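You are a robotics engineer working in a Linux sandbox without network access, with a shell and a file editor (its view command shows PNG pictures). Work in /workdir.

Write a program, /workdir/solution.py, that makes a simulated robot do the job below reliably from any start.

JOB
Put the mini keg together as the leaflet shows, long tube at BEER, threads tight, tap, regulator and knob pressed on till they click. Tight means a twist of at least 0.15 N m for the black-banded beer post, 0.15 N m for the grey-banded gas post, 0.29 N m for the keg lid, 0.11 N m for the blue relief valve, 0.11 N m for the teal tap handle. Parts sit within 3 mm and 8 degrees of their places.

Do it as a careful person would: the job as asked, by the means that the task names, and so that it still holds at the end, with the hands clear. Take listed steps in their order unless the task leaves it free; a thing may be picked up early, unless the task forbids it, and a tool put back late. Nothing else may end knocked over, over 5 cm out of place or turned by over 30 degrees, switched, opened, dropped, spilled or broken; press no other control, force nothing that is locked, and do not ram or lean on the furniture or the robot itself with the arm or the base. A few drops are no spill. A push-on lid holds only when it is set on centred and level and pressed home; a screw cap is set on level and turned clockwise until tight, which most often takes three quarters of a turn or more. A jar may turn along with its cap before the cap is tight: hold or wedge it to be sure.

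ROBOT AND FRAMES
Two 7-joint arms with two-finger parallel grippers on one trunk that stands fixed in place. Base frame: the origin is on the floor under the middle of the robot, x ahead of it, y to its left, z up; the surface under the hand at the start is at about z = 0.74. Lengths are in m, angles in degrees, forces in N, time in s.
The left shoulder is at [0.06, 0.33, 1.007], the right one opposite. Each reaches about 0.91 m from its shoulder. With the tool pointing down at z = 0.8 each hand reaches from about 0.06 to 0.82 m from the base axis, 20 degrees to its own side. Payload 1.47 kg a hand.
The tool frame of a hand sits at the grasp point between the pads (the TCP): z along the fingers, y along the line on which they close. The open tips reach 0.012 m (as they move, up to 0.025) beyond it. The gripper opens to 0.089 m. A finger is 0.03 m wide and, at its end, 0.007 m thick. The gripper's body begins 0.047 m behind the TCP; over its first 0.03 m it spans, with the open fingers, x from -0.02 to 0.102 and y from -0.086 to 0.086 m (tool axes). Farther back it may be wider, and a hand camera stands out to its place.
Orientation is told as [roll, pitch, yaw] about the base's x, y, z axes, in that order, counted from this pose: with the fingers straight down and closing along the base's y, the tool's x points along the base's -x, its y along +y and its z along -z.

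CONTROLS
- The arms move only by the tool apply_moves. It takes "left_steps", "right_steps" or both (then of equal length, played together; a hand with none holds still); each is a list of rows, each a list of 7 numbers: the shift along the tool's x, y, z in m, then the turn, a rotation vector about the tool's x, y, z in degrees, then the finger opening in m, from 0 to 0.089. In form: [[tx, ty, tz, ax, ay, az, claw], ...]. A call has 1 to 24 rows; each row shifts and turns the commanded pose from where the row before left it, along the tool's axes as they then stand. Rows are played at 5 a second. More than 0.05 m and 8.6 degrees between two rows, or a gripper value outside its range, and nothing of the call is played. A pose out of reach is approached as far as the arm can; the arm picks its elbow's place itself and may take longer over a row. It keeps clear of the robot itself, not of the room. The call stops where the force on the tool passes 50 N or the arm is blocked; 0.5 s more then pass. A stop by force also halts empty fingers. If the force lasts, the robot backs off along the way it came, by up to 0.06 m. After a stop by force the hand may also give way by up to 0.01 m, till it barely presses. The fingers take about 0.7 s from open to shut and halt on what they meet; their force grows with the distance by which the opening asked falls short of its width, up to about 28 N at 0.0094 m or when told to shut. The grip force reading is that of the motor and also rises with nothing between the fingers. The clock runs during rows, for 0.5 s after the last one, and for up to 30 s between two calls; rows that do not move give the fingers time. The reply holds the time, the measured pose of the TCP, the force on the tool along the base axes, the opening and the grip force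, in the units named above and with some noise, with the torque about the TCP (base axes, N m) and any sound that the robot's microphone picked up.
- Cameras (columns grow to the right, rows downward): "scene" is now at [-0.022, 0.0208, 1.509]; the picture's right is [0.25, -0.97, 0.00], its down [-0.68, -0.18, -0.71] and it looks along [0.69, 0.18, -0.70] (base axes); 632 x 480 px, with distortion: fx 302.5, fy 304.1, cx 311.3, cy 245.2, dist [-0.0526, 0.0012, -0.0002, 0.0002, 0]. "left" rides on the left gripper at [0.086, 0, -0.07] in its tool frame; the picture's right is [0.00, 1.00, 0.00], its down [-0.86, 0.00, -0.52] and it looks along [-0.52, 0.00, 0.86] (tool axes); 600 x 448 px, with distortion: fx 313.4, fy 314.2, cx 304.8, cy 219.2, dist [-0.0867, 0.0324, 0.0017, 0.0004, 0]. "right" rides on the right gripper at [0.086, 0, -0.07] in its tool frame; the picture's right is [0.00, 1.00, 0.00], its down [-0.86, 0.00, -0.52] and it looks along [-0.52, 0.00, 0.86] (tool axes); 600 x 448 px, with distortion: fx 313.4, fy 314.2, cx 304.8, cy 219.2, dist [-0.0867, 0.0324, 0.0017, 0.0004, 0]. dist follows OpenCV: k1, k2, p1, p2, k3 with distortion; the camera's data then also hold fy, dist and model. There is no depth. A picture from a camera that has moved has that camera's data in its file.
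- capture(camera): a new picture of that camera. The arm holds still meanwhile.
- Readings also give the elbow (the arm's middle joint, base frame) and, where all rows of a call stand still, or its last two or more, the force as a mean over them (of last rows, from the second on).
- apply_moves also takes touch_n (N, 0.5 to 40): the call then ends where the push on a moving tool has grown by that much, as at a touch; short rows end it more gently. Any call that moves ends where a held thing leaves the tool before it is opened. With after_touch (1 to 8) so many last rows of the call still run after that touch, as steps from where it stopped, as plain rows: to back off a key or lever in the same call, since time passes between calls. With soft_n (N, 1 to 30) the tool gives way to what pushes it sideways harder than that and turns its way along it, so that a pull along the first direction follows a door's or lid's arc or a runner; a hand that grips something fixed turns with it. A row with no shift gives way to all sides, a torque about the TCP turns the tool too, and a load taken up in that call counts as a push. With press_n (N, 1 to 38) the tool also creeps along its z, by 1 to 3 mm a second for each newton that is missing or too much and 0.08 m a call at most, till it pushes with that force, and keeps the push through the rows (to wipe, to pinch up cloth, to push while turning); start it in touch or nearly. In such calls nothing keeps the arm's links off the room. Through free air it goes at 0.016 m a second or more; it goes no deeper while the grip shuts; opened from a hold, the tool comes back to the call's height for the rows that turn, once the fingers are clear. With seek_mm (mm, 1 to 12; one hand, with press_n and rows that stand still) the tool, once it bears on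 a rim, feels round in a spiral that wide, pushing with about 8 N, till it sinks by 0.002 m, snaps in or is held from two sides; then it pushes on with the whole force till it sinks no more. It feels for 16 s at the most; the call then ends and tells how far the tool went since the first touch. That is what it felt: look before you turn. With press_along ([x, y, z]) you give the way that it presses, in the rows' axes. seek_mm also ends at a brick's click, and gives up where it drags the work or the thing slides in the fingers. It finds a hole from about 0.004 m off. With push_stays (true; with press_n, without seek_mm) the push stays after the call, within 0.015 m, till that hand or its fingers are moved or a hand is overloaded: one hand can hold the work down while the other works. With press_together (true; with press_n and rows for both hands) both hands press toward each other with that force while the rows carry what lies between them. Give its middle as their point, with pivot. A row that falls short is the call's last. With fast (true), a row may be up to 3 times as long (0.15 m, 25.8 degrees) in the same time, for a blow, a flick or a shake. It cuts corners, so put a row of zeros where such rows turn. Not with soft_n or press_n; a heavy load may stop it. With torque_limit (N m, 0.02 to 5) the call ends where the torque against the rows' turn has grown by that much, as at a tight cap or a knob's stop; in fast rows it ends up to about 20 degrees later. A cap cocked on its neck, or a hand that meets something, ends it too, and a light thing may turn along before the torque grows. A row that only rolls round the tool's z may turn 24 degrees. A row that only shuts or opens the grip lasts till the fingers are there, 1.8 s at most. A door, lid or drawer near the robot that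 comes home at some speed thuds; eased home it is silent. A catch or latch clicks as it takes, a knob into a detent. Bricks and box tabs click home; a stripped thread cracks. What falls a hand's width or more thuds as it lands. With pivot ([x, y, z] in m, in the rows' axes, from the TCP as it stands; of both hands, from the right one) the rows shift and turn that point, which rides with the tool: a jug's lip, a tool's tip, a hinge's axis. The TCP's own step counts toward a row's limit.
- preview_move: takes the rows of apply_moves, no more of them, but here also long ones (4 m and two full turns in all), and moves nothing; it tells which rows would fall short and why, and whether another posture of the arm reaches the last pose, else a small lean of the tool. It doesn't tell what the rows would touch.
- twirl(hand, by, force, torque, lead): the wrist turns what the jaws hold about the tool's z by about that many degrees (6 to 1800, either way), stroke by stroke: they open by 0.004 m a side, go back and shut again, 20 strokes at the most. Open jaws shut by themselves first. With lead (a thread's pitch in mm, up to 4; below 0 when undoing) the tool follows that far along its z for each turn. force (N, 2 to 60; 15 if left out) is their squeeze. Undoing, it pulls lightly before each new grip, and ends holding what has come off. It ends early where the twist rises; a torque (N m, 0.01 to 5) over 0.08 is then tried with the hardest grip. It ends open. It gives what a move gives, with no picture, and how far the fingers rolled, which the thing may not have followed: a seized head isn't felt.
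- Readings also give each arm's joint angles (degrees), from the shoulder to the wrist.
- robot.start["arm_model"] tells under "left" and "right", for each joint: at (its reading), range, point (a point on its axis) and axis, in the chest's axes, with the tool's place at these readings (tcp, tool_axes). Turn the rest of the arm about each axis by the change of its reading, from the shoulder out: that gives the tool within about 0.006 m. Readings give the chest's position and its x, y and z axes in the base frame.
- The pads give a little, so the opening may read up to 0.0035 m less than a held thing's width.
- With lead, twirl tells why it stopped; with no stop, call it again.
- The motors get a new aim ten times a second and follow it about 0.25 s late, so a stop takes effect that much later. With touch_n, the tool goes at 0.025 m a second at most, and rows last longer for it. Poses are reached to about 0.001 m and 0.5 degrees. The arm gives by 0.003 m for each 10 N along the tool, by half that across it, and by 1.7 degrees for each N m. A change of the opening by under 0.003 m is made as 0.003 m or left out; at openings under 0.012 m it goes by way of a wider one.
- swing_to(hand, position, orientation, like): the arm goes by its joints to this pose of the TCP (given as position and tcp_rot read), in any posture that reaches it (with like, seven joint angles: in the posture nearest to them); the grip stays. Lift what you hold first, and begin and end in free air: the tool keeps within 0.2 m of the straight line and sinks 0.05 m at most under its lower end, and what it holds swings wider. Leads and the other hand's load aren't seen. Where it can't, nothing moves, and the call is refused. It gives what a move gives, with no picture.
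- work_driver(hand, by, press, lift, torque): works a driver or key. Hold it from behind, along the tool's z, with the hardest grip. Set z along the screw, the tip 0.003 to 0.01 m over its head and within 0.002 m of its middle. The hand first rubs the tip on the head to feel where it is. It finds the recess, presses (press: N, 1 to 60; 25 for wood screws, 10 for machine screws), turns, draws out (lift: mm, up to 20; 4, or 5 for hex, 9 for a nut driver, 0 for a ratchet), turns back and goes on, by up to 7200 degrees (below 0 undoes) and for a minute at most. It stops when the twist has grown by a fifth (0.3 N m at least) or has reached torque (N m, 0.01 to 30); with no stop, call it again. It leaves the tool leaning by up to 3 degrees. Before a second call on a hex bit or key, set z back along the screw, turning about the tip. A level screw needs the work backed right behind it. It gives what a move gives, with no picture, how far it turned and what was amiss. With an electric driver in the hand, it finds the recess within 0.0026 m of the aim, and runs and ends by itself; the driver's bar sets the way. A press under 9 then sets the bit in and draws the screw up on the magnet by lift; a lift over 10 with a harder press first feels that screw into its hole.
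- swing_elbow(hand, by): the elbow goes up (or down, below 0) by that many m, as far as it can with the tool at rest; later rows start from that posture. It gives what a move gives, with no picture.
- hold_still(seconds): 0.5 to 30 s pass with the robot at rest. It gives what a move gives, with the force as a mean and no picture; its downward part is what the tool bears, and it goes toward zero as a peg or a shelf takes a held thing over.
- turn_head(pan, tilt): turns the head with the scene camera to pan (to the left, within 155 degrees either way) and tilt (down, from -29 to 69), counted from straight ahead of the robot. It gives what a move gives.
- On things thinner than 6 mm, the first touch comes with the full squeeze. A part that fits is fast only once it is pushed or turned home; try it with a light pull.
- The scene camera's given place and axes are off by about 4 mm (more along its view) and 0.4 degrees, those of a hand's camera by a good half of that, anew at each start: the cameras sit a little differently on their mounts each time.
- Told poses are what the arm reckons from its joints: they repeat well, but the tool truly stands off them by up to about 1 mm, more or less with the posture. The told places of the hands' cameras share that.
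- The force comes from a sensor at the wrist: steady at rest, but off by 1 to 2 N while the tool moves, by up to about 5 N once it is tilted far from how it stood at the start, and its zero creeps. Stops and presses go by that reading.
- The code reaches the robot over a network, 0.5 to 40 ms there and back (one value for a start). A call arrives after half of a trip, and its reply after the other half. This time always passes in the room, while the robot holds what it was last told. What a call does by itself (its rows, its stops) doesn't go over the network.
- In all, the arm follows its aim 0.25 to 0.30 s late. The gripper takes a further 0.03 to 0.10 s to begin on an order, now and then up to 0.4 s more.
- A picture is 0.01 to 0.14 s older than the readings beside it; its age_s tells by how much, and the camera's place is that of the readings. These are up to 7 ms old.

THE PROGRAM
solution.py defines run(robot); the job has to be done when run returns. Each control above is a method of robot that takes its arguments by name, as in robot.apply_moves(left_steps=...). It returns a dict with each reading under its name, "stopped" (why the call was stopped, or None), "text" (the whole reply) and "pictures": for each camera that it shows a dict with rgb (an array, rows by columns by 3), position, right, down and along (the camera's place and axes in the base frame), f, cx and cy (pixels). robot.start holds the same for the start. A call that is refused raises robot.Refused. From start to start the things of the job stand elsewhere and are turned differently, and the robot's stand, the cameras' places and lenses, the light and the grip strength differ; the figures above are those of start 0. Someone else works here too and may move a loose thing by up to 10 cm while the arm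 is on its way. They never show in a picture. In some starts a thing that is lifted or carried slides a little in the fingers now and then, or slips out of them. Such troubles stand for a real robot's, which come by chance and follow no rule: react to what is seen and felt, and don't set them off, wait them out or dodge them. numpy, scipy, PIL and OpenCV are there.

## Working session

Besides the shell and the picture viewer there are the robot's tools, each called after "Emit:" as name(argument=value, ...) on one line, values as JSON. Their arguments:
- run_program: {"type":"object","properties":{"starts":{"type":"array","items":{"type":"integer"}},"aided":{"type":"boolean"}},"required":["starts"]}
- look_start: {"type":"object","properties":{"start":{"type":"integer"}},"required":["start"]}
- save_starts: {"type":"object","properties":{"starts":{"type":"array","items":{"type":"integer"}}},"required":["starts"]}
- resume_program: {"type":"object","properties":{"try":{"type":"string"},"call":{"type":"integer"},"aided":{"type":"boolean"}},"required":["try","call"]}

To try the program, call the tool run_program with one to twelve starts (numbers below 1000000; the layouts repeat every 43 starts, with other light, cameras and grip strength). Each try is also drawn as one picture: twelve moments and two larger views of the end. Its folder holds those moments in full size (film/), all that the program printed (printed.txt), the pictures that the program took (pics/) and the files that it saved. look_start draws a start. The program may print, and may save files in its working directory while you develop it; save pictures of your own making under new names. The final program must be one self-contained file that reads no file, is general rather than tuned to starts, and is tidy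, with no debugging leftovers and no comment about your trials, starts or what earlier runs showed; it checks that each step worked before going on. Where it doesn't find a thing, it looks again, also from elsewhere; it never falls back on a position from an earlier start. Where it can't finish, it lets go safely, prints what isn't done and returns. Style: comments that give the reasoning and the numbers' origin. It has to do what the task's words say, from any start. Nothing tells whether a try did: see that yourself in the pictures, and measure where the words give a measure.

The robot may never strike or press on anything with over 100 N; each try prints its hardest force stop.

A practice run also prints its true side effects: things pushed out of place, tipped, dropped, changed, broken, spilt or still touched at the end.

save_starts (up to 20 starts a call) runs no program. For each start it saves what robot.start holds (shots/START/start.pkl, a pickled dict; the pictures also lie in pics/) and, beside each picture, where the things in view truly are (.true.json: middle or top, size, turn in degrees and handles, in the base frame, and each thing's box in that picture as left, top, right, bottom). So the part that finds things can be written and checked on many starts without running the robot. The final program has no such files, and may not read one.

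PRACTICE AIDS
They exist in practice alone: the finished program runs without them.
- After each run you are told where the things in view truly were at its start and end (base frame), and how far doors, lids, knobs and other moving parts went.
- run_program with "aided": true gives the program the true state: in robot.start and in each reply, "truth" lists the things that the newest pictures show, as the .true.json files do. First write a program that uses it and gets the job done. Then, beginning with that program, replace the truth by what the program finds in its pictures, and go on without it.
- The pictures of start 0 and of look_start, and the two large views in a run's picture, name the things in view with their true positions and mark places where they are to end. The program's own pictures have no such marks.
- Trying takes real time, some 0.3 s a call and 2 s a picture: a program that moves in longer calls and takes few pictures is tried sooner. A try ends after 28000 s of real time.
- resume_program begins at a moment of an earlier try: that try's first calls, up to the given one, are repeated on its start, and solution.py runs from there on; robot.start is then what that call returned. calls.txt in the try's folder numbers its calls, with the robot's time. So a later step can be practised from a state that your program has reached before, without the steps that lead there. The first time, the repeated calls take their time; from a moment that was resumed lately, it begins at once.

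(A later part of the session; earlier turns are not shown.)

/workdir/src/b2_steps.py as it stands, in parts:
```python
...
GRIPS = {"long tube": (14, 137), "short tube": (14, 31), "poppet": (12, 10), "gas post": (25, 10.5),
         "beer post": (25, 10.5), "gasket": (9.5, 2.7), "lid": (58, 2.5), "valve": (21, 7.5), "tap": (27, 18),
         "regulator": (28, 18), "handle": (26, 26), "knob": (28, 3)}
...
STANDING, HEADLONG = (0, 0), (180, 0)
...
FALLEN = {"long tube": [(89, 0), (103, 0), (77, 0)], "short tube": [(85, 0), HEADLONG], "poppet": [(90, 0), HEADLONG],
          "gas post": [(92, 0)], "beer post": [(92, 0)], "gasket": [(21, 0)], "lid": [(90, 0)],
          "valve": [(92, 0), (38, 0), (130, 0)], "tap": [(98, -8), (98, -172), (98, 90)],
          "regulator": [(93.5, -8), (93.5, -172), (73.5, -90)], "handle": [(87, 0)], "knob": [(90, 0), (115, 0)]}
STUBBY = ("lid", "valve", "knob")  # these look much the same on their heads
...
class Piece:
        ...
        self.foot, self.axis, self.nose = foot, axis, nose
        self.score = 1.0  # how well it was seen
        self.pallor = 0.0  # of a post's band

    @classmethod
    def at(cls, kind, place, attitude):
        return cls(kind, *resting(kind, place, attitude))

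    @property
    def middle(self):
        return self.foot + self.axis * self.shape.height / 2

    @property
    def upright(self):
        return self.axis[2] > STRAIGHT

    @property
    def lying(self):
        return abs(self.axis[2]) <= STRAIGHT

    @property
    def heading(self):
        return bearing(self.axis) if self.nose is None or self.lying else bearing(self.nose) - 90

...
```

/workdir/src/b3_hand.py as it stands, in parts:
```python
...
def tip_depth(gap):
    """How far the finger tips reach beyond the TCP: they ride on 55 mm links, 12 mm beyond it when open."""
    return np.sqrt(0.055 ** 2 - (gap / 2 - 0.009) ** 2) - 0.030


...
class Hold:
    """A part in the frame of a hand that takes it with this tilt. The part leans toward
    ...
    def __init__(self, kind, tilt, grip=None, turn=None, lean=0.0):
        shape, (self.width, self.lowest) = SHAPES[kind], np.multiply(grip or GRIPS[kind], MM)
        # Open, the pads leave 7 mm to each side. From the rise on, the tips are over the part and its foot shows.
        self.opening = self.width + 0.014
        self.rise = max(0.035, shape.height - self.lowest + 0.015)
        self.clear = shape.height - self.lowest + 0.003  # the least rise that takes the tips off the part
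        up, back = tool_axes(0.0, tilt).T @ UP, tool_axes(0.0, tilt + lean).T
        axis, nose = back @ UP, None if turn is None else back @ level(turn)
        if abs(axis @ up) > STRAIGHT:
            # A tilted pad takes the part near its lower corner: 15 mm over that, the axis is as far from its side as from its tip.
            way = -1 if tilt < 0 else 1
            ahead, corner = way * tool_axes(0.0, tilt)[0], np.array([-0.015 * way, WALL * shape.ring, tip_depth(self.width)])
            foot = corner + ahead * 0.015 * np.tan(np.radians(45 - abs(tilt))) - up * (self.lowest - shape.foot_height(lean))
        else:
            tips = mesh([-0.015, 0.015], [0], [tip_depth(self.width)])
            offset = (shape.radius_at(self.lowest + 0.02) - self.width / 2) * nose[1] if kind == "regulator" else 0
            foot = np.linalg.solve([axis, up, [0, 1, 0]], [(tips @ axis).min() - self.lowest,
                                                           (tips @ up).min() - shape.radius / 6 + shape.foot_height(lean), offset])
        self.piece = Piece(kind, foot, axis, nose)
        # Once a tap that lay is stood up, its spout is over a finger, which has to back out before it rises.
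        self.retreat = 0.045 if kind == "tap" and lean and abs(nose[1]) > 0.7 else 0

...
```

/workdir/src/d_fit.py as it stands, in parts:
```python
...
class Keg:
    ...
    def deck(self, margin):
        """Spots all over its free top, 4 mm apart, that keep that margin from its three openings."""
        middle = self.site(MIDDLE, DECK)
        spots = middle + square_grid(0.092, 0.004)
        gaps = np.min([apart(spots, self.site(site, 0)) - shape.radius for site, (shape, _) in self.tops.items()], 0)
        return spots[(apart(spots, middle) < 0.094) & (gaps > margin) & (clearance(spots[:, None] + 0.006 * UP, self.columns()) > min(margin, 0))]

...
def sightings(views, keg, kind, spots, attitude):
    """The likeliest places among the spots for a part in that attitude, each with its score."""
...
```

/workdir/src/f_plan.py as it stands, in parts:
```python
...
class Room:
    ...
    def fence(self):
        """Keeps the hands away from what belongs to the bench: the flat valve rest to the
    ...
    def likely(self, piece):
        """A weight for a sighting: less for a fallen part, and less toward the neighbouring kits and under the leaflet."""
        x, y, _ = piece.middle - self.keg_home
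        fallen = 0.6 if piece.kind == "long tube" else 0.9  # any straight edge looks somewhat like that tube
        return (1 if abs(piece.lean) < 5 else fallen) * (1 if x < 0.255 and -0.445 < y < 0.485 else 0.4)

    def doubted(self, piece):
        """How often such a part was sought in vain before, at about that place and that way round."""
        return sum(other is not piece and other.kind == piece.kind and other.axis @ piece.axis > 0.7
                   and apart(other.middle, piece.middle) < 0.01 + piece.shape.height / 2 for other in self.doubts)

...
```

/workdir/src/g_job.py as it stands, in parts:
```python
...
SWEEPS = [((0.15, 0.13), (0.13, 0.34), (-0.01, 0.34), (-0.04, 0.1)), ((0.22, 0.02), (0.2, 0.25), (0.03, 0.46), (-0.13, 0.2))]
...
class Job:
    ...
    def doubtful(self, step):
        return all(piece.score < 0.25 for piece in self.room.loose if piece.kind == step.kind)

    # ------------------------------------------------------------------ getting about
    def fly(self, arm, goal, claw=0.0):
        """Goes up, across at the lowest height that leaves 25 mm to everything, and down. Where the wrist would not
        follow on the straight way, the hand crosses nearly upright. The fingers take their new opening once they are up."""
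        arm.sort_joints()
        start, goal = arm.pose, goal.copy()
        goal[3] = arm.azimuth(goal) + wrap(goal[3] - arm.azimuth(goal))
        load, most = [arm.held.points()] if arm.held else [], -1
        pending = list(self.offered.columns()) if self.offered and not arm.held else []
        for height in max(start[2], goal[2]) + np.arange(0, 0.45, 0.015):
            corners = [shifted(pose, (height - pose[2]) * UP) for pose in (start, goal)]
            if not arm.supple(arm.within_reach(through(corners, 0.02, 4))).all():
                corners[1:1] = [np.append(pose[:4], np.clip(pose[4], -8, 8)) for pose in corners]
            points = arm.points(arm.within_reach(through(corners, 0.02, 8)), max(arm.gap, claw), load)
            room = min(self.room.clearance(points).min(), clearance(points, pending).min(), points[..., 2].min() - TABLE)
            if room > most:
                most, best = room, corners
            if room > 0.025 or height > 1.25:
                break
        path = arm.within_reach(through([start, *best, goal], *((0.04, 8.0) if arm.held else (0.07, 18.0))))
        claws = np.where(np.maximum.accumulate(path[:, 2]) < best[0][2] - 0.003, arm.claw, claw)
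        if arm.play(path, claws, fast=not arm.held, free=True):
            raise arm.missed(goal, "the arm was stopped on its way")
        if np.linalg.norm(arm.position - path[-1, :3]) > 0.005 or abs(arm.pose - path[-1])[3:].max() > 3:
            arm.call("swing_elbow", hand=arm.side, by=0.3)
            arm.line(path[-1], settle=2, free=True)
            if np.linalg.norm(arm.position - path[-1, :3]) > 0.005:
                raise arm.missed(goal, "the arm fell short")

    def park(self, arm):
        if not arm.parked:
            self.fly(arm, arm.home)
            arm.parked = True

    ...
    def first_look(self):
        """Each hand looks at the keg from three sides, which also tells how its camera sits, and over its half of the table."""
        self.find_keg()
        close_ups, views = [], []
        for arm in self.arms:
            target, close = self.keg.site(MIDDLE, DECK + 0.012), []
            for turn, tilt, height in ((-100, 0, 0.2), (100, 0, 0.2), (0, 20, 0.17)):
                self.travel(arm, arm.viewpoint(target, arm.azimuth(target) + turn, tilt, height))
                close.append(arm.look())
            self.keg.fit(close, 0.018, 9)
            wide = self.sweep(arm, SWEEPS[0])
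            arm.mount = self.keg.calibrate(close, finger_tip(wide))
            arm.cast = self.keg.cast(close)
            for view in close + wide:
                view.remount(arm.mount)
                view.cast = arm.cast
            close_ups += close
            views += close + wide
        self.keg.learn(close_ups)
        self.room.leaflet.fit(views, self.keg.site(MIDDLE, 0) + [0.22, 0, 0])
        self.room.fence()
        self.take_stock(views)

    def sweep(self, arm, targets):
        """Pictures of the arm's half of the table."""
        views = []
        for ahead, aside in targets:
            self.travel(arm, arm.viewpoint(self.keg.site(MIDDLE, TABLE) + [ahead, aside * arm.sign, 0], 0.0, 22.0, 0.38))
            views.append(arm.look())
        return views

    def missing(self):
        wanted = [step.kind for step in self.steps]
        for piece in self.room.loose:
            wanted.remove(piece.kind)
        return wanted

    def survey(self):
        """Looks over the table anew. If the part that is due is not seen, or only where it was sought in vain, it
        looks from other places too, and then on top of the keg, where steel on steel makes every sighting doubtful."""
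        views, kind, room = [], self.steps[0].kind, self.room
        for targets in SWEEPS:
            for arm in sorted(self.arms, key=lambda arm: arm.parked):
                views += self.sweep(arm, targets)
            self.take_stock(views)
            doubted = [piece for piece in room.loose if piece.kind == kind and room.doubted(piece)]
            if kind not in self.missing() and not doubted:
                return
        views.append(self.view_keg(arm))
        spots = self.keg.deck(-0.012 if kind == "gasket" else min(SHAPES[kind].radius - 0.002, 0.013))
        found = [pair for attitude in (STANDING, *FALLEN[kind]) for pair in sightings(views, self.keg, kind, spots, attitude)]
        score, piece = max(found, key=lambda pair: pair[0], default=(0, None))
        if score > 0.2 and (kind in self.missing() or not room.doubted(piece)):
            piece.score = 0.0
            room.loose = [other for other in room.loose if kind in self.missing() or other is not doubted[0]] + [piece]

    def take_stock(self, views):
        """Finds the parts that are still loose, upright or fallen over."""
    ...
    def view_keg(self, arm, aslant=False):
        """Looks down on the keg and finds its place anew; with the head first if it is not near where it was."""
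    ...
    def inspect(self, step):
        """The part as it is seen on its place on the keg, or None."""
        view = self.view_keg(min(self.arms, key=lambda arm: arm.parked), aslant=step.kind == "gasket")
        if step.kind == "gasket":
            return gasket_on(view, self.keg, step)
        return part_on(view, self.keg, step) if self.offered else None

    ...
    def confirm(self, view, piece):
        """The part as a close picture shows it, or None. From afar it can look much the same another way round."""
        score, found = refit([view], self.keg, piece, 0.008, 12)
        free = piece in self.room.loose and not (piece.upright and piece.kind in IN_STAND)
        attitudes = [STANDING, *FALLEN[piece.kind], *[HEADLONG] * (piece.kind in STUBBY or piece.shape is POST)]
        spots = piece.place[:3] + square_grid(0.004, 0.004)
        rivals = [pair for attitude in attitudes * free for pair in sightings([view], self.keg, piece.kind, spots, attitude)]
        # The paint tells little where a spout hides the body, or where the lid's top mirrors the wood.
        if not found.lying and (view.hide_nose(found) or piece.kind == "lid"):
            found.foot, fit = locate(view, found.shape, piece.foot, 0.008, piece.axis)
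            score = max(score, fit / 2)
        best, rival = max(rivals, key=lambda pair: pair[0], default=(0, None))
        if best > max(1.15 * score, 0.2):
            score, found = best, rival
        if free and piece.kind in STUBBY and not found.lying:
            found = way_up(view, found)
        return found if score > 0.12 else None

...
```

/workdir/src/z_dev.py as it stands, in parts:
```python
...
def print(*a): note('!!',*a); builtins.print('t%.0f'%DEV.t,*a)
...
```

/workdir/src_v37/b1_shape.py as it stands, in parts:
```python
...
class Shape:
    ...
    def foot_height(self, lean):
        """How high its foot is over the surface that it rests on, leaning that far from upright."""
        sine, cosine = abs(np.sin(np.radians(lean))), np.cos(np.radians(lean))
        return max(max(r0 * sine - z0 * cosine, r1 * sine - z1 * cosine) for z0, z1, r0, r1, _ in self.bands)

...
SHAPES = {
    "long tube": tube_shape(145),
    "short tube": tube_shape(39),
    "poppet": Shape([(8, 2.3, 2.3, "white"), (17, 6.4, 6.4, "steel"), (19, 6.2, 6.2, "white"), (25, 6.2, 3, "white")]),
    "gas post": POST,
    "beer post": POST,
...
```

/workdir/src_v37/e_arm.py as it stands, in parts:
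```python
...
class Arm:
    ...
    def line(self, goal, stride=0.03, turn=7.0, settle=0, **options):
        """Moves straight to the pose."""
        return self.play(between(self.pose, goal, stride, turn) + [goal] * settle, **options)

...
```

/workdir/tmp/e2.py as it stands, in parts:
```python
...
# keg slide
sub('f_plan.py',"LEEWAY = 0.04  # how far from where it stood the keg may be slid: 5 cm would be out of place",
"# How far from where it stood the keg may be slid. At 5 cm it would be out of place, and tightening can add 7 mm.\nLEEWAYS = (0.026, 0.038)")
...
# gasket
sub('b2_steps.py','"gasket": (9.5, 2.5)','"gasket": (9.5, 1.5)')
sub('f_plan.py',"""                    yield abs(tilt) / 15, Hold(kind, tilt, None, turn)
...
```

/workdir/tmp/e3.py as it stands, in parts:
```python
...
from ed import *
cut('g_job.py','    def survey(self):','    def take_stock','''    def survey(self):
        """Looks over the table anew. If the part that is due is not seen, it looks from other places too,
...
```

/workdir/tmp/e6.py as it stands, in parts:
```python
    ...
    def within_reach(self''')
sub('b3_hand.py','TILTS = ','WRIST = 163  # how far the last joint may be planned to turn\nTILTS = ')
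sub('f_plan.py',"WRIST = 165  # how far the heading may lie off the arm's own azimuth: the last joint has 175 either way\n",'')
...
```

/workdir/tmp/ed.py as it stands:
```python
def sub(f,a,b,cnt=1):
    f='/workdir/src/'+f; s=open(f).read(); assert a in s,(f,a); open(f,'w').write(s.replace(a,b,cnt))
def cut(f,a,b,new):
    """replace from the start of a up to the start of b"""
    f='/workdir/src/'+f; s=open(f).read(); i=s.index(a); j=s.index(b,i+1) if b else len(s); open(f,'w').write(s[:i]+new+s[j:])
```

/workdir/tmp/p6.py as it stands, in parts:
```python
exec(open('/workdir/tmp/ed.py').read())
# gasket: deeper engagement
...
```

```bash
cd /workdir; cp -r src src_v38; cat src/z_dev.py; cat tmp/x2d.py; cat tmp/t95.py; cat tmp/dev.py
```

```text
# ============================== development only ==============================
import re, pickle, time, traceback, builtins, os
np.set_printoptions(precision=4, suppress=True, linewidth=200)
NAMES={'long dip tube':'long tube','short dip tube':'short tube','poppet':'poppet','grey-banded gas post':'gas post','black-banded beer post':'beer post','lid gasket':'gasket','keg lid':'lid','blue relief valve':'valve','black beer tap':'tap','grey gas regulator':'regulator','teal tap handle':'handle','yellow pressure knob':'knob'}
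class DEV: job=None; n=0; calls=0; t=0; tag=''; truth=None; T={}; log=None; cheat=False; surveys=0; most=5; pressed=False; turned=0
def note(*a):
    if DEV.log is None: DEV.log=open('log.txt','w')
    builtins.print(*a,file=DEV.log,flush=True)
def print(*a): note('!!',*a); builtins.print('t%.0f'%DEV.t,*a)
def truefoot(t):
    n=NAMES[t['name']]; c=np.array(t['centre']); off={'tap':0.016,'regulator':0.0045}.get(n,0)
    return at_height(c-off*level(np.array(t['yaw']-90.)),t['foot_top_z'][0])
class Spy:
    def __init__(s,r): s.r=r; s.start=r.start; s.Refused=r.Refused; s.last=r.start
    def __getattr__(s,name):
        def f(**k):
            out=getattr(s.r,name)(**k); DEV.calls+=1
            if name=='capture':
                c=k['camera']; p=dict(out['pictures'][c]); DEV.n+=1; DEV.truth=out.get('truth'); j=DEV.job
                a=[a for a in j.arms if a.side==c]
                fr=[f.name for f in traceback.extract_stack()[:-1] if f.name not in('look','f','wrapped')][-1]
                p.update(cam=c,tag=fr+' '+(j.steps[0].kind if j.steps else ''),truth=DEV.truth,call=DEV.calls,read={kk:v for kk,v in {**s.last,**out}.items() if kk not in('pictures','truth')},
                         keg=j.keg.place.copy(),todo=len(j.steps),leaflet=j.room.leaflet.place.copy(),mount=a[0].mount.copy() if a else None,cast=a[0].cast.copy() if a else None,
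                         held=a and a[0].held and (a[0].held.kind,a[0].held.foot.copy(),a[0].held.axis.copy(),a[0].held.nose),lowest=j.move and j.move.hold.lowest,
                         loose=[(q.kind,q.foot.copy(),q.axis.copy(),q.nose) for q in j.room.loose],stand=j.room.stand)
                pickle.dump(p,open('p%03d.pkl'%DEV.n,'wb')); note('#%d   pic %03d %s'%(DEV.calls,DEV.n,p['tag']))
                return out
            s.last=out; DEV.t=out['t']; h=k.get('hand') or ('left' if 'left_steps' in k else 'right')
            extra=[l for l in out['text'].split('\n') if not l.startswith(('left','right','chest','head','t:','truth','stopped'))]
            R=Rotation.from_euler('xyz',out[h+'_tcp_rot'],degrees=True).as_matrix()*[-1,1,-1]
            fr=[f.name for f in traceback.extract_stack()[:-1] if f.name not in('call','send','play','line','stay','f','wrapped')][-1]
            note('#%d t%.1f %s %s n%d'%(DEV.calls,out['t'],h[0],fr if name=='apply_moves' else name,len(k.get(h+'_steps',[]))),','.join('%s=%s'%(kk[:6],np.round(np.array(v,float),2)) for kk,v in k.items() if 'steps' not in kk and kk not in('hand','press_along') and v is not False),
                 '%.4f %.4f %.4f'%tuple(out[h+'_position']),'h%.1f t%.1f'%(wrap(bearing(R[:,1])+90),np.degrees(np.arctan2(R[2,0],-R[2,2]))),'F%.1f,%.1f,%.1f'%tuple(out[h+'_contact_force']),'T%.2f,%.2f,%.2f'%tuple(out[h+'_wrist_torque']) if fr in('tighten','press','stroke') else '','g%.1f/%.0f'%(out[h+'_finger_gap']*1000,out[h+'_gripper_force']),
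                 'q3=%.0f q7=%.0f'%(out[h+'_joint angles'][2],out[h+'_joint angles'][6]),re.sub(r' \(\w+ hand\)|stopped in |the force on the tool changed by as much as was asked|; the commanded.*','',out['stopped'] or '')[:110],*[e[:200] for e in extra])
            return out
        return f
def true_pieces(truth):
    return [(Piece(NAMES[t['name']],truefoot(t),UP,level(t['yaw']-90.) if NAMES[t['name']] in NOSES else None),t) for t in truth or [] if t['name'] in NAMES]
def boxmid(q): return q.middle+(0 if q.nose is None else q.nose*{'tap':0.016,'regulator':0.0045}[q.kind])
def wrap_method(cls,name,after=None,before=None):
    old=getattr(cls,name)
    def wrapped(self,*a,**k):
        if before: before(self,*a)
        r=old(self,*a,**k)
        if after:
            o=after(self,r,*a)
            if o is not None: r=o
        return r
    setattr(cls,name,wrapped)
_look=Arm.look
def look(self):
    v=_look(self); v.truth=DEV.truth; return v
Arm.look=look
def after_stock(job,r,views):
    T={}
    for v in views:
        for p,t in true_pieces(v.truth): T[(p.kind,tuple(t['centre']))]=(p,t)
    want=[s.kind for s in job.steps]; good=[]
    for p,t in T.values():
        if p.kind not in want or (min(apart(p.foot,job.keg.site(s,0)) for s in(BEER,MIDDLE,GAS))<0.01 and t['tilt']<30 and p.foot[2]>0.76): continue
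        if t['tilt']>8:
            m=[q for q in job.room.loose if q.kind==p.kind and (not q.upright or t['tilt']<30) and np.linalg.norm(boxmid(q)-t['centre'])<0.007]
            print('LYING',p.kind,t['centre'],t['tilt'],'found' if m else 'MISSED'); good+=m[:1]; continue
        m=[q for q in job.room.loose if q.kind==p.kind and q.upright and np.linalg.norm(q.middle-p.middle)<0.006 and (p.nose is None or p.nose@q.nose>0.96)]
        if not m and DEV.cheat!=2: print('MISSED',p.kind,(p.foot-job.keg.site(0,0)).round(3))
        good.append(m[0] if m else p)
    if T and DEV.cheat: job.room.loose=good; job.room.stand=[] if DEV.surveys==0 else job.room.stand; job.room.note_stand()
    note('stock',[(q.kind,q.foot.round(3).tolist(),round(q.lean)) for q in job.room.loose],'keg',job.keg.place,'leaflet',job.room.leaflet.place)
_stock=Job.take_stock
def take_stock(job,views):
    if DEV.cheat!=2: _stock(job,views)
    else: job.room.loose=[]
    after_stock(job,None,views)
Job.take_stock=take_stock
def before_survey(job):
    DEV.surveys+=1
    if DEV.surveys>DEV.most: raise RuntimeError('dev stop')
wrap_method(Job,'survey',None,before_survey)
wrap_method(Job,'catch_thread',lambda j,r,*a: note('      CAUGHT',r))
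def after_tight(j,r,arm,hold,step,foot,*a): note('      TIGHT',r,step.kind,'%.3f'%arm.twist(foot),'turned %.0f'%DEV.turned)
wrap_method(Job,'tighten',after_tight)
def before_stroke(j,arm,*a): DEV.h0=arm.pose[3]
def after_stroke(j,r,arm,*a): DEV.turned+=DEV.h0-arm.pose[3]
wrap_method(Job,'stroke',after_stroke,before_stroke)
_do=Job.do
def do(job,step):
    DEV.turned=0; DEV.pressed=False
    if DEV.cheat and step.site in getattr(DEV,'skip',[]) and step.kind in ('tap','regulator','handle','knob','valve'): return print('SKIP',step.kind)
    try: _do(job,step)
    except Skip:
        print('SKIP',step.kind)
        if step.kind in('gas post','beer post','lid','tap','regulator'): DEV.skip=getattr(DEV,'skip',[])+[step.site]
Job.do=do
class Skip(Exception): pass
def before_fetch(job,step):
    if DEV.cheat and not any(p.kind==step.kind for p in job.room.loose): raise Skip
wrap_method(Job,'fetch',None,before_fetch)
_confirm=Job.confirm
def confirm(job,view,piece):
    r=_confirm(job,view,piece)
    if r: return r
    c=[(p,t) for p,t in true_pieces(view.truth) if p.kind==piece.kind]
    near=[p for p,t in c if t['tilt']<5 and apart(p.foot,piece.foot)<0.008]
    if near: print('CONFIRM FAILED',piece.kind)
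    if DEV.cheat and near: return near[0]
Job.confirm=confirm
def after_confirm(job,r,view,piece):
    c=[(p,t) for p,t in true_pieces(view.truth) if p.kind==piece.kind]
    if c and r:
        p,t=min(c,key=lambda c:apart(c[0].foot,piece.foot))
        if not piece.upright: return note('      confirm lying',((boxmid(r)-t['centre'])*1000).round(1),'heading %.0f lean %.0f'%(r.heading,r.lean),t['yaw'],t['tilt'])
        note('      confirm err',((r.foot-p.foot)*1000).round(1),'nose',None if p.nose is None else wrap(bearing(r.nose)-bearing(p.nose)).round(),'moved',(apart(p.foot,piece.foot)*1000).round())
        if apart(r.foot,p.foot)>0.003 or (p.nose is not None and p.nose@r.nose<0.99):
            print('BAD CONFIRM',p.kind)
            if DEV.cheat and t['tilt']<5: return p
wrap_method(Job,'confirm',after_confirm)
def after_plan(room,m,piece,step):
    if not m: return print('no plan',piece.kind,(piece.foot-room.keg.site(0,0)).round(3))
    note('== plan',piece.kind,m.arm.side,'cost %.1f tilt %.0f width %.0f'%(m.cost,m.hold.tilt,(m.hold.width or 0)*1000),'pick',m.pick,'place',m.place)
wrap_method(Room,'plan',after_plan)
def after_set(job,r,arm,hold,step,*a): note('      SET',r,'aim err',(tool_axes(arm.pose[3],0.).T@(DEV.target-arm.load.foot)*1000).round(1)[:2],'foot z %.4f'%arm.load.foot[2])
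wrap_method(Job,'set_on',after_set)
def before_sight(job,arm,hold,step): DEV.f0=hold.piece.foot.copy(); DEV.k0=job.keg.place.copy()
def after_sight(job,r,arm,hold,step):
    DEV.target=job.keg.site(step.site,DECK) if r is None else r; e=''
    for p,t in true_pieces(DEV.truth):
        if p.kind==step.kind and np.linalg.norm(np.array(t['centre'])-arm.load.middle)<0.04:
            e='true-believed %s tilt %s'%((tool_axes(arm.pose[3],0.).T@(p.middle-arm.load.middle)*[1000,1000,-1000]).round(1),t['tilt'])
    note('      sight: in hand moved',((hold.piece.foot-DEV.f0)*1000).round(1),'lean %.1f %.1f'%(hold.tilt-arm.pose[4],np.degrees(hold.piece.axis[1])),'keg moved',((job.keg.place-DEV.k0)*1000).round(1)[:2],'site',None if r is None else ((r-job.keg.site(step.site,r[2]))*1000).round(1)[:2],e)
wrap_method(Job,'sight',after_sight,before_sight)
def after_view(job,r,*a):
    k=[t for t in DEV.truth or [] if t['name']=='mini keg']
    note('      keg',job.keg.place,*(['err',((job.keg.place-k[0]['centre'])*1000).round(1)[:2],'yaw',k[0]['yaw']] if k else []))
wrap_method(Job,'view_keg',after_view)
def after_check(job,r,step):
    e=None
    for p,t in true_pieces(DEV.truth):
        if p.kind==step.kind and apart(p.foot,job.keg.site(step.site,0))<0.03 and p.foot[2]>0.76:
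            e=(p.foot-job.keg.site(step.site,step.home))*1000
            note('      TRUE',e.round(1),'tilt',t['tilt'],'yaw',t['yaw'])
            if abs(e[2])>1.6 or t['tilt']>3: (note if step.kind=='gasket' and not DEV.pressed else print)('NOT HOME',step.kind,e.round(1),t['tilt'])
    note('      CHECK',step.kind,r and ((r.foot-job.keg.site(step.site,step.home))*1000).round(1),np.round(getattr(job.keg,'seen',0),2))
    if e is not None and not r: print('NOT SEEN',step.kind)
wrap_method(Job,'inspect',after_check)
def after_finish(j,r,step,piece): DEV.pressed=True; note('      FINISH',step.kind,r)
wrap_method(Job,'finish',after_finish)
_init=Job.__init__
def init(self,robot): _init(self,robot); DEV.job=self
Job.__init__=init
_give=Job.give_up
def give_up(job,why):
    if not isinstance(why,Mishap): raise why
    _give(job,why)
Job.give_up=give_up
_run=run
def run(robot):
    t0=time.time(); DEV.cheat=CHEAT
    try: _run(Spy(robot))
    except Exception: note(traceback.format_exc()); builtins.print(traceback.format_exc()[-400:] if 'dev stop' not in traceback.format_exc() else 'dev stop')
    builtins.print('real %.0f cpu %.0f'%(time.time()-t0,time.process_time()))

# ---- drop bench
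DEV.rng=np.random.default_rng(); DEV.drop=None; DEV.dropped=set(); DEV.failed=[]
_take=Job.take
def take(job,move):
    n=len(job.steps)
    if move.piece.kind in DROPS and n not in DEV.dropped:
        DEV.dropped.add(n); DEV.drop=int(DEV.rng.choice([2,3,4,5,6,7,8,9,10,12,14]))
    _take(job,move)
Job.take=take
_send=Arm.send
def send(arm,frames,claws=None,**o):
    if DEV.drop is not None and arm.held:
        k=min(DEV.drop,len(frames)); DEV.drop-=len(frames)
        if DEV.drop<=0 or o.get('touch_n') or len(frames)>6 and arm.position[2]>0.9:
            DEV.drop=None; kind=arm.held.kind; arm.held=None
            fr=frames[:k]+[frames[min(k,len(frames)-1)]]*2
            _send(arm,fr,[0.0]*k+[arm.gap+0.005]*2,free=True)
            print('DROP',kind,arm.position.round(2)); raise Mishap('dropped')
    return _send(arm,frames,claws,**o)
Arm.send=send
def do(job,step):
    DEV.turned=0; DEV.pressed=False; DEV.surveys=0; DEV.most=3; t0=DEV.t
    if step.site in DEV.failed: return print('SKIP',step.kind)
    try:
        _do(job,step)
        if len(job.steps) in DEV.dropped: print('OK',step.kind,'%.0fs'%(DEV.t-t0))
    except (Mishap,RuntimeError) as e:
        print('FAILED',step.kind,e); job.let_go()
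        if step.kind not in('gasket','valve','handle','knob'): DEV.failed.append(step.site)
    if len(job.steps)<=LAST: raise RuntimeError('dev stop')
Job.do=do
DROPS=set(SHAPES)-set(TOPPLERS); LAST=0
DROPS={'valve','tap','knob'}; LAST=0
_set_on=Job.set_on
def set_on(job,arm,hold,step,target,wary):
    n=len(job.steps)
    if step.kind=='gasket' and n not in DEV.dropped:
        DEV.dropped.add(n); off=level(DEV.rng.uniform(0,360))*DEV.rng.uniform(0.008,0.05)
        over=hold.poses(at_height(target+off,0.945),np.array([arm.pose[3]]))[0]
        arm.line(shifted(arm.pose,0.02*UP)); arm.line(over,settle=1); arm.held=None; arm.stay(2,claw=arm.gap+0.012)
        print('DROP gasket off',off[:2].round(3)); raise Mishap('dropped')
    return _set_on(job,arm,hold,step,target,wary)
Job.set_on=set_on
exec(open('/workdir/tmp/dev.py').read())
for a in sys.argv[1:]:
    run,nos=a.split(':'); run=runs(run)[0]; C=cal(run,list(load2(run,'','p0[01]*')))
    for no in nos.split(','):
        p=next(load2(run,'','p'+no)); v=hv(p,C); keg=keg_at(p); kind=p['tag'].split(' ',1)[1]
        q=[Piece(*x) for x in p['loose'] if x[0]==kind][0]
        print(run,no,[t['tilt'] for t in p['truth'] if NAMES.get(t['name'])==kind],[(att[0],round(float(max([s for s,_ in sightings([v],keg,kind,q.place[:3]+square_grid(0.004,0.004),att)],default=0)),2)) for att in [STANDING,HEADLONG,*FALLEN[kind]]])
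import pickle,glob,sys,re,time
for _f in sorted(glob.glob('/workdir/src/[a-y]*_*.py')): exec(open(_f).read())
np.set_printoptions(precision=4,suppress=True,linewidth=200)
NAMES={'long dip tube':'long tube','short dip tube':'short tube','poppet':'poppet','grey-banded gas post':'gas post','black-banded beer post':'beer post','lid gasket':'gasket','keg lid':'lid','blue relief valve':'valve','black beer tap':'tap','grey gas regulator':'regulator','teal tap handle':'handle','yellow pressure knob':'knob'}
def load(run,pat=''):
    out=[]
    for f in sorted(glob.glob(glob.glob('/workdir/runs/%s'%run)[0]+'/p[0-9]*.pkl')):
        p=pickle.load(open(f,'rb')); p['no']=f[-7:-4]
        if re.search(pat,p['no']+' '+p['tag']): out.append(p)
    return out
def truefoot(t):
    n=NAMES[t['name']]; c=np.array(t['centre']); off={'tap':0.016,'regulator':0.0045}.get(n,0)
    return at_height(c-off*level(np.array(t['yaw']-90.)),t['foot_top_z'][0])
def crop(v,shape,foot,axis=UP,size=260,half=None,draw=True,label=''):
    axis=np.array(axis,float); mid=foot+axis*shape.height/2; c=v.project(mid); d=np.linalg.norm(mid-v.position)
    half=half or 1.25*np.hypot(shape.radius,shape.height/2)/d*v.focal[0]+4; k=size/2/half
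    M=np.array([[k,0,size/2-k*c[0]],[0,k,size/2-k*c[1]]]); im=cv2.warpAffine(v.rgb,M,(size,size),flags=cv2.INTER_CUBIC)
    im=(255*np.clip(im/max(np.percentile(im,98),60),0,1)**0.8).astype(np.uint8)
    if draw:
      for idx,fr,(P,T,*_) in v.frames(shape,foot[None],axis[None],True):
        for q in v.project(foot+P@fr[0]): cv2.circle(im,tuple(int(x) for x in np.round(16*(k*(q-c)+size/2))),8,(255,0,255),-1,cv2.LINE_AA,4)
    cv2.putText(im,label,(2,12),0,0.4,(255,255,0)); return im
def sheet(ims,cols,name='a'):
    ims=list(ims)
    while len(ims)%cols: ims.append(ims[0]*0)
    cv2.imwrite('/workdir/tmp/%s.png'%name,np.vstack([np.hstack(ims[i:i+cols]) for i in range(0,len(ims),cols)])[...,::-1])
def local(v,shape,foot,r=0.008,axis=UP):
    for rad,st,fine in ((r,0.0007,False),(0.0012,0.0003,True),(0.0003,0.0001,True)):
        F=foot+square_grid(rad,st); s,_=v.match(shape,F,axis,fine); foot=F[s.argmax()]
    return foot,s.max()
def kegtruth(ps):
    for p in ps:
        for t in p['truth'] or []:
            if t['name']=='mini keg': return np.array([*t['centre'][:2],0.9])
def calib(ps,k,shapes=None,verbose=False):
    vs=[View(p) for p in ps]; S=shapes or (PORT,NECK,PORT); mount=np.zeros(6); kp=np.array([k[0],k[1],0.])
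    pts=lambda kp:[np.array([kp[0],kp[1],0.9])+s*0.068*level(np.array(90+kp[2])) for s in (-1,0,1)]
    for it in range(2):
        obs=[]
        for v in vs:
            v.remount(mount)
            for i,(sh,f) in enumerate(zip(S,pts(kp))):
                g,s=local(v,sh,f,0.009 if it==0 else 0.002); px=v.project(g+UP*sh.height)
                if s>0.25 and 10<px[0]<590 and 10<px[1]<(270 if abs(px[0]-300)<60 else 330): obs.append((v,i,px,s))
        def res(x):
            r=[]
            for v,i,px,s in obs:
                v.remount(x[:6]); r+=list((v.project(pts(x[6:])[i]+UP*S[i].height)-px)/0.5)
            return np.r_[r,x[:3]/0.003,x[3:6]/0.005]
        o=least_squares(res,np.r_[mount,kp],x_scale=[.001]*8+[.1],loss='soft_l1'); mount,kp=o.x[:6],o.x[6:]
    r=res(o.x)[:-6]*0.5
    if verbose: print('mount',mount*1000,'keg',(kp[:2]-k[:2])*1000,'%.2f'%kp[2],'n',len(obs),'rms %.2f'%r.std(),'s',np.round([o_[3] for o_ in obs],2))
    return mount,kp,vs
def frame_of(rpy): return Rotation.from_euler('xyz', rpy, degrees=True).as_matrix() @ np.diag([-1.,1,-1])
def handview(p,m):
    r=p['read']; h=p['cam']; R=frame_of(r[h+'_tcp_rot']); v=View(p,m,(np.array(r[h+"_position"]),R))
    for b in finger_boxes(r[h+'_finger_gap']): v.hide(corners(b+np.array([[-1],[1]])*0.001)@R.T+r[h+'_position'])
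    return v
def alltruth(ps):
    T={}
    for p in ps:
        for t in p['truth']:
            if t['name'] in NAMES: T[(t['name'],tuple(t['centre']))]=t
    return list(T.values())
def keg_at(p):
    k=Keg(); k.place=p['keg'].copy()
    for st in STEPS[:len(STEPS)-p['todo']]:
        k.add(st)
    return k
def overlay(v,items,c,half,size=400,label='',gamma=0.7):
    k=size/2/half; M=np.array([[k,0,size/2-k*c[0]],[0,k,size/2-k*c[1]]]); im=cv2.warpAffine(v.rgb,M,(size,size),flags=cv2.INTER_CUBIC)
    im=(255*np.clip(im/max(np.percentile(im,98),60),0,1)**gamma).astype(np.uint8)
    for shape,foot,axis,*col in items:
      for idx,fr,(P,T,*_) in v.frames(shape,foot[None],np.array(axis)[None],True):
        for q in v.project(foot+P@fr[0]): cv2.circle(im,tuple(int(x) for x in np.round(16*(k*(q-c)+size/2))),8,col[0] if col else (255,0,255),-1,cv2.LINE_AA,4)
    cv2.putText(im,label,(2,12),0,0.45,(255,255,0)); return im

def recal(run,ps=None):
    """mounts as the present code would find them"""
    import os
    f='/workdir/tmp/mount_%s.pkl'%run
    if os.path.exists(f): return pickle.load(open(f,'rb'))
    ps=ps or load(run); out={}
    for side in('right','left'):
        mine=[p for p in ps if p['cam']==side][:7]; vs=[handview(p,np.zeros(6)) for p in mine]; k=Keg(); k.place=mine[3]['keg'].copy()
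        out[side]=k.calibrate(vs[:3],finger_tip(vs[3:])); out[side+'keg']=k.place
    pickle.dump(out,open(f,'wb')); return out

def cal(run,ps=None):
    """mount and cast per side, keg place"""
    import os
    f='/workdir/tmp/cal_%s.pkl'%run
    if os.path.exists(f): return pickle.load(open(f,'rb'))
    ps=ps or load(run); out={}
    for side in('right','left'):
        mine=[p for p in ps if p['cam']==side][:7]; vs=[handview(p,np.zeros(6)) for p in mine]; k=Keg(); k.place=mine[3]['keg'].copy()
        m=k.calibrate(vs[:3],finger_tip(vs[3:])); out[side]=(m,k.cast(vs[:3])); out['keg']=k.place
    pickle.dump(out,open(f,'wb')); return out
def hv(p,C):
    v=handview(p,C[p['cam']][0]); v.cast=C[p['cam']][1]; v.truth=p['truth']; return v
def runs(pat):
    import os
    return [os.path.basename(r) for r in sorted(glob.glob('/workdir/runs/'+pat)) if os.path.exists(r+'/p015.pkl')]
def load2(run,pat,glb='p[0-9]*'):
    for f in sorted(glob.glob('/workdir/runs/%s/%s.pkl'%(run,glb))):
        p=pickle.load(open(f,'rb')); p['no']=f[-7:-4]
        if re.search(pat,p['no']+' '+p['tag']): yield p
```

```bash
cd /workdir; cat > tmp/e1.py <<'EOF'
exec(open('/workdir/tmp/ed.py').read())
sub('f_plan.py','''        return (1 if abs(piece.lean) < 5 else fallen) * (1 if x < 0.255 and -0.445 < y < 0.485 else 0.4)
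''','''        inside = x < 0.255 and -0.445 < y < 0.495 - piece.shape.radius
        return (1 if abs(piece.lean) < 5 else fallen) * (1 if inside else 0.4)
''')
sub('g_job.py','''        self.room.fence()
        self.take_stock(views)
''','''        self.room.fence()
        self.take_stock(views)
        if self.missing():
            self.look_over(views, SWEEPS[1])
''')
cut('g_job.py','    def survey(self):','    def take_stock','''    def look_over(self, views, targets):
        """Adds both hands' pictures of the table to the views, and takes stock from them all."""
        for arm in sorted(self.arms, key=lambda arm: arm.parked):
            views += self.sweep(arm, targets)
        self.take_stock(views)

    def survey(self):
        """Looks over the table anew, and from other places too if a part is missing. If the one that is due is not
        seen, or only faintly, or where it was sought in vain, it is also looked for on top of the keg."""
        views, kind, room = [], self.steps[0].kind, self.room
        for targets in SWEEPS:
            self.look_over(views, targets)
            unsure = [piece for piece in room.loose if piece.kind == kind and (piece.faint or room.doubted(piece))]
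            if not self.missing() and not unsure:
                return
        lost = kind in self.missing()
        if not lost and not unsure:
            return
        views.append(self.view_keg(self.working_arm()))
        spots = self.keg.deck(-0.012 if kind == "gasket" else min(SHAPES[kind].radius - 0.002, 0.013))
        attitudes = (STANDING, *FALLEN[kind])
        found = [pair for attitude in attitudes for pair in sightings(views, self.keg, kind, spots, attitude)]
        score, piece = max(found, key=lambda pair: pair[0], default=(0, None))
        if score > 0.2 and (lost or not room.doubted(piece) and (room.doubted(unsure[0]) or score > unsure[0].score)):
            piece.score = 0.0  # steel on steel makes every sighting there doubtful
            room.loose = [other for other in room.loose if lost or other is not unsure[0]] + [piece]

''')
sub('g_job.py','''        return all(piece.score < 0.25 for piece in self.room.loose if piece.kind == step.kind)
''','''        return all(piece.faint for piece in self.room.loose if piece.kind == step.kind)
''')
sub('g_job.py','''    def park(self, arm):
''','''    def working_arm(self):
        return min(self.arms, key=lambda arm: arm.parked)

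    def park(self, arm):
''')
sub('g_job.py','self.view_keg(min(self.arms, key=lambda arm: arm.parked), aslant','self.view_keg(self.working_arm(), aslant')
sub('b2_steps.py','''    @property
    def middle(self):
''','''    @property
    def faint(self):
        """Whether bare wood or a neighbouring kit could have looked as much like it."""
        return self.score < 0.25

    @property
    def middle(self):
''')
sub('g_job.py','arm.line(path[-1], settle=2, free=True)','arm.line(path[-1], settle=2, free=True, touch_n=10)')
sub('g_job.py','''        best, rival = max(rivals, key=lambda pair: pair[0], default=(0, None))
''','''        # A leaning part has one more way to fit than one that stands, so it has to fit better.
        rivals = [(fit * (0.87 if other.lying and not found.lying else 1), other) for fit, other in rivals]
        best, rival = max(rivals, key=lambda pair: pair[0], default=(0, None))
''')
sub('b3_hand.py','''            foot = corner + ahead * 0.015 * np.tan(np.radians(45 - abs(tilt))) - up * (self.lowest - shape.foot_height(lean))
''','''            reach = 0.015 * np.tan(np.radians(45 - abs(tilt)))
            if lean and kind in STUBBY:  # it is to be laid on its side, which then has to be about as low as the pads
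                reach = max(reach, 0.03 * np.cos(np.radians(tilt)) - shape.radius - 0.003)
            foot = corner + ahead * reach - up * (self.lowest - shape.foot_height(lean))
''')
EOF
python3 tmp/e1.py; python3 tmp/t95.py 039_start69:084,095 039_start62:117 039_start66:104; cat tmp/t40.py; cat tmp/t42.py
```

```text
039_start69 084 [180] [(0, 0.32), (180, 0.42), (92, 0.28), (38, 0.45), (130, 0.28)]
039_start69 095 [180] [(0, 0.34), (180, 0.43), (92, 0.3), (38, 0.48), (130, 0.31)]
039_start62 117 [37] [(0, 0.49), (180, 0.3), (92, 0.52), (38, 0.65), (130, 0.44)]
039_start66 104 [37] [(0, 0.42), (180, 0.3), (92, 0.53), (38, 0.6), (130, 0.43)]
exec(open('/workdir/tmp/dev.py').read())
import types
rows=[];ims=[]
KINDS=sys.argv[1].split(',')
for run in sum([runs(a) for a in sys.argv[2:]],[]):
    ps=load(run); C=cal(run,ps)
    for p in ps:
        if not p['tag'].startswith('approach') or not p['truth']: continue
        ts=[t for t in p['truth'] if t['name'] in NAMES and (t['tilt']<5 or t['tilt']>170)]
        if not ts: continue
        pos=np.array(p['read'][p['cam']+'_position'])
        t=min(ts,key=lambda t:np.linalg.norm(np.array(t['centre'])-pos))
        kind=NAMES[t['name']]
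        if kind not in KINDS and KINDS!=['all']: continue
        if np.linalg.norm(np.array(t['centre'])-pos)>0.14 or apart(np.array(t['centre']),pos)>0.03: continue
        v=hv(p,C); j=Job.__new__(Job); j.keg=keg=keg_at(p)
        f=truefoot(t); nose=level(t['yaw']-90.+6) if kind in NOSES else None
        q0=Piece(kind,f+[0.003,-0.002,0],UP,nose); s,_=refit([v],keg,q0,0.008,12)
        j.room=types.SimpleNamespace(loose=[q0] if f[2]<0.8 else []); v.rim=-1
        q=j.confirm(v,q0); none=q is None; q=q or q0
        e=apart(q.middle,np.array(t['centre']) if nose is None else f)*1000; de=0 if nose is None else wrap(bearing(q.nose)-t['yaw']+90)
        rows.append((kind,s,e,de,v.rim,t['tilt']))
        if none or e>2.5 or abs(de)>5 or abs(abs(q.lean)-t['tilt'])>10 or t['tilt']>170 or v.rim>0.25:
            print(run,p['no'],kind,'none' if none else '','s %.2f err %.1f nose %.0f lean %.0f true %.0f rim %.2f'%(s,e,de,q.lean,t['tilt'],v.rim))
            ims.append(overlay(v,list(q.solids()),v.project(q.middle),70,280,run+' '+p['no']))
for k in SHAPES:
    r=np.array([x[1:] for x in rows if x[0]==k])
    if len(r): print(k,len(r),'score min %.2f med %.2f'%(r[:,0].min(),np.median(r[:,0])),'err med %.1f max %.1f'%(np.median(r[:,1]),r[:,1].max()),r[:,2].round() if k in NOSES else '',np.sort(r[r[:,4]<5,3]).round(2)[-8:])
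if ims: sheet(ims[:20],5)
exec(open('/workdir/tmp/dev.py').read())
import os
from multiprocessing import Pool
def boxmid(q): return q.middle+(0 if q.nose is None else q.nose*{'tap':0.016,'regulator':0.0045}[q.kind])
class R: start=None
_share=share_out
def share_out(found,kinds):
    Job.found=found; return _share(found,kinds)
def sets(run,ps):
    hand=[p for p in ps if p['cam']!='scene']
    if not os.environ.get('NOFIRST'): yield 'first',hand[:14]
    if os.environ.get('FIRST'): return
    rest=hand[14:]; cur=[]
    for p in rest+[None]:
        if p and p['tag'].startswith('sweep'): cur.append(p)
        else:
            if len(cur)>=8: yield cur[0]['no'],cur[:8]
            if len(cur)>=16: yield cur[0]['no']+'+',cur[:16]
            cur=[]
def job_for(run,ps,C,S):
    j=Job.__new__(Job); j.room=Room([]); j.keg=j.room.keg; last=S[-1]
    k=keg_at(last); j.keg.tops=k.tops if run<'025' or run>='027' else Keg().tops; j.keg.place=C['keg'] if S[0]['no']<'005' else last['keg']
    j.room.leaflet.place=ps[15]['leaflet'] if 'leaflet' in ps[15] else np.array([2.,0,0]); j.steps=STEPS[len(STEPS)-last['todo']:] if run<'025' or run>='027' else list(STEPS); j.room.fence(); j.room.stand=ps[15].get('stand',[]) if not os.environ.get('NOSTAND') else []
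    return j
def one(run):
    ps=load(run); C=cal(run,ps); out=[]; rows=[]
    for name,S in sets(run,ps):
        j=job_for(run,ps,C,S); vs=[hv(p,C) for p in S]; t0=time.time(); j.take_stock(vs); dt=time.time()-t0
        T={}
        for p in S:
            for t in p['truth']:
                if t['name'] in NAMES and NAMES[t['name']] in [s.kind for s in j.steps] and not(apart(np.array(t['centre']),j.keg.place)<0.1): T[(t['name'],tuple(np.round(t['centre'],2)))]=t
        T=list(T.values()); msg=[]
        def ok(q,t): return NAMES[t['name']]==q.kind and np.linalg.norm(boxmid(q)-t['centre'])<0.007 and (abs(abs(q.lean)-t['tilt'])<10 or t['tilt']>30 and q.kind in STUBBY+('gasket',))
        for t in T:
            kind=NAMES[t['name']]; m=[q for q in j.room.loose if ok(q,t)]; sc=max([s for s,q in j.found if ok(q,t)],default=0)
            dn=wrap(bearing(m[0].nose)-t['yaw']+90) if m and m[0].nose is not None and t['tilt']<5 else 0
            rival=max([(s,q.kind,round(q.lean)) for s,q in j.found if np.linalg.norm(q.middle-t['centre'])<0.03 and not ok(q,t)],default=(0,'',0))
            rows.append((kind,t['tilt']>8,True,sc,dn,max([s for s,q in j.found if q.kind==kind and np.linalg.norm(q.middle-t['centre'])<0.04 and not ok(q,t)],default=0)/(sc+1e-3)))
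            if not m or abs(dn)>6 or t['tilt']>8: msg.append('  %s %s tilt %d rel %s score %.2f nose %.0f rival %.2f %s %d'%('ok' if m else 'MISSED',kind,t['tilt'],(np.array(t['centre'])-j.keg.site(0,0.74)).round(3),sc,dn,*rival))
        for s,q in j.found:
            if not any(np.linalg.norm(q.middle-t['centre'])<0.04 for t in T):
                rows.append((q.kind,not q.upright,False,s,0))
                if q in j.room.loose or s>0.18: msg.append('  %s %s lean %d rel %s %.2f'%('FALSE' if q in j.room.loose else 'ghost',q.kind,q.lean,(q.middle-j.keg.site(0,0.74)).round(3),s))
        out.append('\n'.join(['%s %s %.0fs'%(run,name,dt)]+msg))
    return '\n'.join(out),rows
if __name__=='__main__':
    cv2.setNumThreads(1); rs=sum([runs(a) for a in sys.argv[1:]],[]); rows=[]
    with Pool(2) as P:
        for o,r in P.imap(one,rs): print(o,flush=True); rows+=r
    for k in SHAPES:
        for ly in (False,True):
            a=sorted(r[3] for r in rows if r[:3]==(k,ly,True)); b=sorted(r[3] for r in rows if r[:3]==(k,ly,False))
            if a or b: print('%-10s %s'%(k,'lying' if ly else 'up   '),'true',np.round(a[:3],2),'med %.2f'%(np.median(a) if a else 0),'false',np.round(b[-3:],2),'rival',np.round(sorted(r[5] for r in rows if r[:3]==(k,ly,True))[-3:],2))
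```

```bash
cd /workdir; cat > tmp/e1.py <<'EOF'
exec(open('/workdir/tmp/ed.py').read())
cut('g_job.py','        # A leaning part has one more way','        if best > max(1.15','''        # A lying part has a heading to fit as well, so its score comes out higher.
        best, rival = max(rivals, key=lambda pair: pair[0] * (0.87 if pair[1].lying else 1), default=(0, None))
''')
EOF
python3 tmp/e1.py; cat tmp/t66.py | head -30; (time FIRST=1 python3 tmp/t42.py '037_start4[6-9]' '037_start56' '037_start64') 2>&1 | tail -40
```

```text
__name__='x'; exec(open('/workdir/tmp/t36.py').read())
import copy
def case(seed):
    g=np.random.default_rng(seed); st=int(g.integers(32)); i=int(g.integers(13))
    f='/workdir/tmp/room%d.pkl'%st
    import os
    if not os.path.exists(f):
        try: room,_=scene(st)
        except Exception: return None
        pickle.dump((room.keg.place,room.leaflet.place,[(p.kind,p.foot,p.axis,p.nose) for p in room.loose],room.stand,{k:v for k,v in room.arms[0].robot.start.items() if k!='pictures'}),open(f,'wb'))
    kp,lp,loose,stand,start=pickle.load(open(f,'rb'))
    r=R(); r.start=start; room=Room([Arm(r,'right'),Arm(r,'left')]); room.keg.place=kp; room.fence(); room.leaflet.place=lp; room.stand=stand; room.loose=[Piece(*q) for q in loose]
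    for step in STEPS[:i]:
        c=[p for p in room.loose if p.kind==step.kind]
        if c: room.loose.remove(c[0])
        room.keg.add(step)
    step=STEPS[i]; c=[p for p in room.loose if p.kind==step.kind]
    if not c: return None
    room.loose.remove(c[0]); o=at_height(c[0].foot,TABLE)
    for _ in range(200):
        p=o+(room.keg_home-o)*g.uniform(0,0.7)*(g.random()<0.6)+level(g.uniform(0,360))*0.1*np.sqrt(g.random())
        lean=FALLEN[step.kind][g.choice(len(FALLEN[step.kind]))] if FALLEN[step.kind] and (step.kind!='lid' or g.random()<0.3) else STANDING
        if step.kind in STUBBY and g.random()<0.4: lean=HEADLONG
        q=Piece.at(step.kind,np.append(p,g.uniform(0,360)),lean)
        if room.clearance(q.points()[None])[0]>0.001 and p[0]>room.keg_home[0]-0.22: break
    room.loose.append(q); return st,step,room,q
def solve(room,step,q):
    out=[]
    for _ in range(8):
        m=room.plan(q,step)
037_start46 first 47s
037_start47 first 67s
037_start48 first 51s
037_start49 first 51s
037_start56 first 47s
037_start64 first 41s
long tube  up    true [0.36 0.41 0.44] med 0.44 false [] rival [0.   0.   0.39]
short tube up    true [0.38 0.4  0.42] med 0.44 false [] rival [0. 0. 0.]
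poppet     up    true [0.39 0.41 0.41] med 0.45 false [] rival [0.6  0.66 0.77]
gas post   up    true [0.27 0.31 0.36] med 0.36 false [] rival [0. 0. 0.]
beer post  up    true [0.39 0.4  0.41] med 0.41 false [] rival [0. 0. 0.]
gasket     up    true [0.58 0.6  0.62] med 0.62 false [] rival [0. 0. 0.]
lid        up    true [0.49 0.55 0.55] med 0.57 false [] rival [0.28 0.29 0.3 ]
valve      up    true [0.58 0.59 0.63] med 0.63 false [] rival [0.78 0.83 0.88]
tap        up    true [0.22 0.25 0.33] med 0.33 false [] rival [0. 0. 0.]
regulator  up    true [0.26 0.31 0.33] med 0.34 false [] rival [0. 0. 0.]
handle     up    true [0.49 0.5  0.53] med 0.54 false [] rival [0.28 0.41 0.44]
knob       up    true [0.48 0.5  0.55] med 0.57 false [] rival [0.72 0.72 0.79]

real	2m42.543s
user	5m10.424s
sys	0m1.507s
```

```bash
cd /workdir; python3 - <<'EOF'
exec(open('/workdir/tmp/ed.py').read())
cut('g_job.py','        if score > 0.2 and (lost or not','    def take_stock','''        to_beat = 0.2 if lost or room.doubted(unsure[0]) else max(0.2, 1.3 * unsure[0].score)
        if score > to_beat and (lost or not room.doubted(piece)):
            piece.score = 0.0  # steel on steel makes every sighting there doubtful
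            room.loose = [other for other in room.loose if lost or other is not unsure[0]] + [piece]

''')
EOF
tail -n +30 tmp/t66.py; python3 - <<'EOF'
exec(open('/workdir/tmp/dev.py').read())
for kind in STUBBY:
    for tilt in (60,-30):
        h=Hold(kind,tilt,(GRIPS[kind][0],2),lean=180)
        print(kind,tilt,h.piece.foot,h.piece.axis,h.piece.middle,tip_depth(h.width))
EOF
```

```text
        m=room.plan(q,step)
        if not m:
            s=room.room_for(q)
            if s: room.keg.place=room.keg.place+s[0]; out.append('slide'); continue
            m=room.clearing(q)
            if not m: return False,out
            out.append('clear')
        out.append(show(m))
        if m.goal.foot[2]>TABLE+0.031: return True,out
        room.loose.remove(m.piece); n=Piece.at(m.goal.kind,m.goal.place+[0,0,0,np.random.uniform(-45,45)*(m.hold.width is None)],m.goal.attitude); room.loose.append(n)
        if m.piece is q: q=n
    return False,out
for seed in (range(int(sys.argv[1]),int(sys.argv[2])) if sys.argv[1]!='l' else map(int,sys.argv[2:])):
    c=case(seed)
    if not c: continue
    st,step,room,q=c; t0=time.time(); d=q.middle-room.keg_home
    ok,out=solve(room,step,q)
    print('OK  ' if ok else 'FAIL',seed,'st',st,step.kind,'keg',room.keg_home[:2],'at',d[:2].round(3),'r %.3f'%np.hypot(*d[:2]),'h %.0f lean %.0f'%(q.heading,q.lean),' '.join(out),'%.0fs'%(time.time()-t0),flush=True)
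lid 60 [-0.0032  0.      0.0098] [-0.866  0.     0.5  ] [-0.0109  0.      0.0143] 0.02123475382979799
lid -30 [0.0035 0.     0.0094] [0.5   0.    0.866] [0.008  0.     0.0172] 0.02123475382979799
valve 60 [0.0022 0.     0.0168] [-0.866  0.     0.5  ] [-0.0069  0.      0.022 ] 0.024979541649599077
valve -30 [-0.0053  0.      0.0148] [0.5   0.    0.866] [-0.0001  0.      0.0239] 0.024979541649599077
knob 60 [-0.0047  0.      0.0165] [-0.866  0.     0.5  ] [-0.0112  0.      0.0203] 0.024772255750516614
knob -30 [0.0007 0.     0.018 ] [0.5   0.    0.866] [0.0045 0.     0.0245] 0.024772255750516614
```

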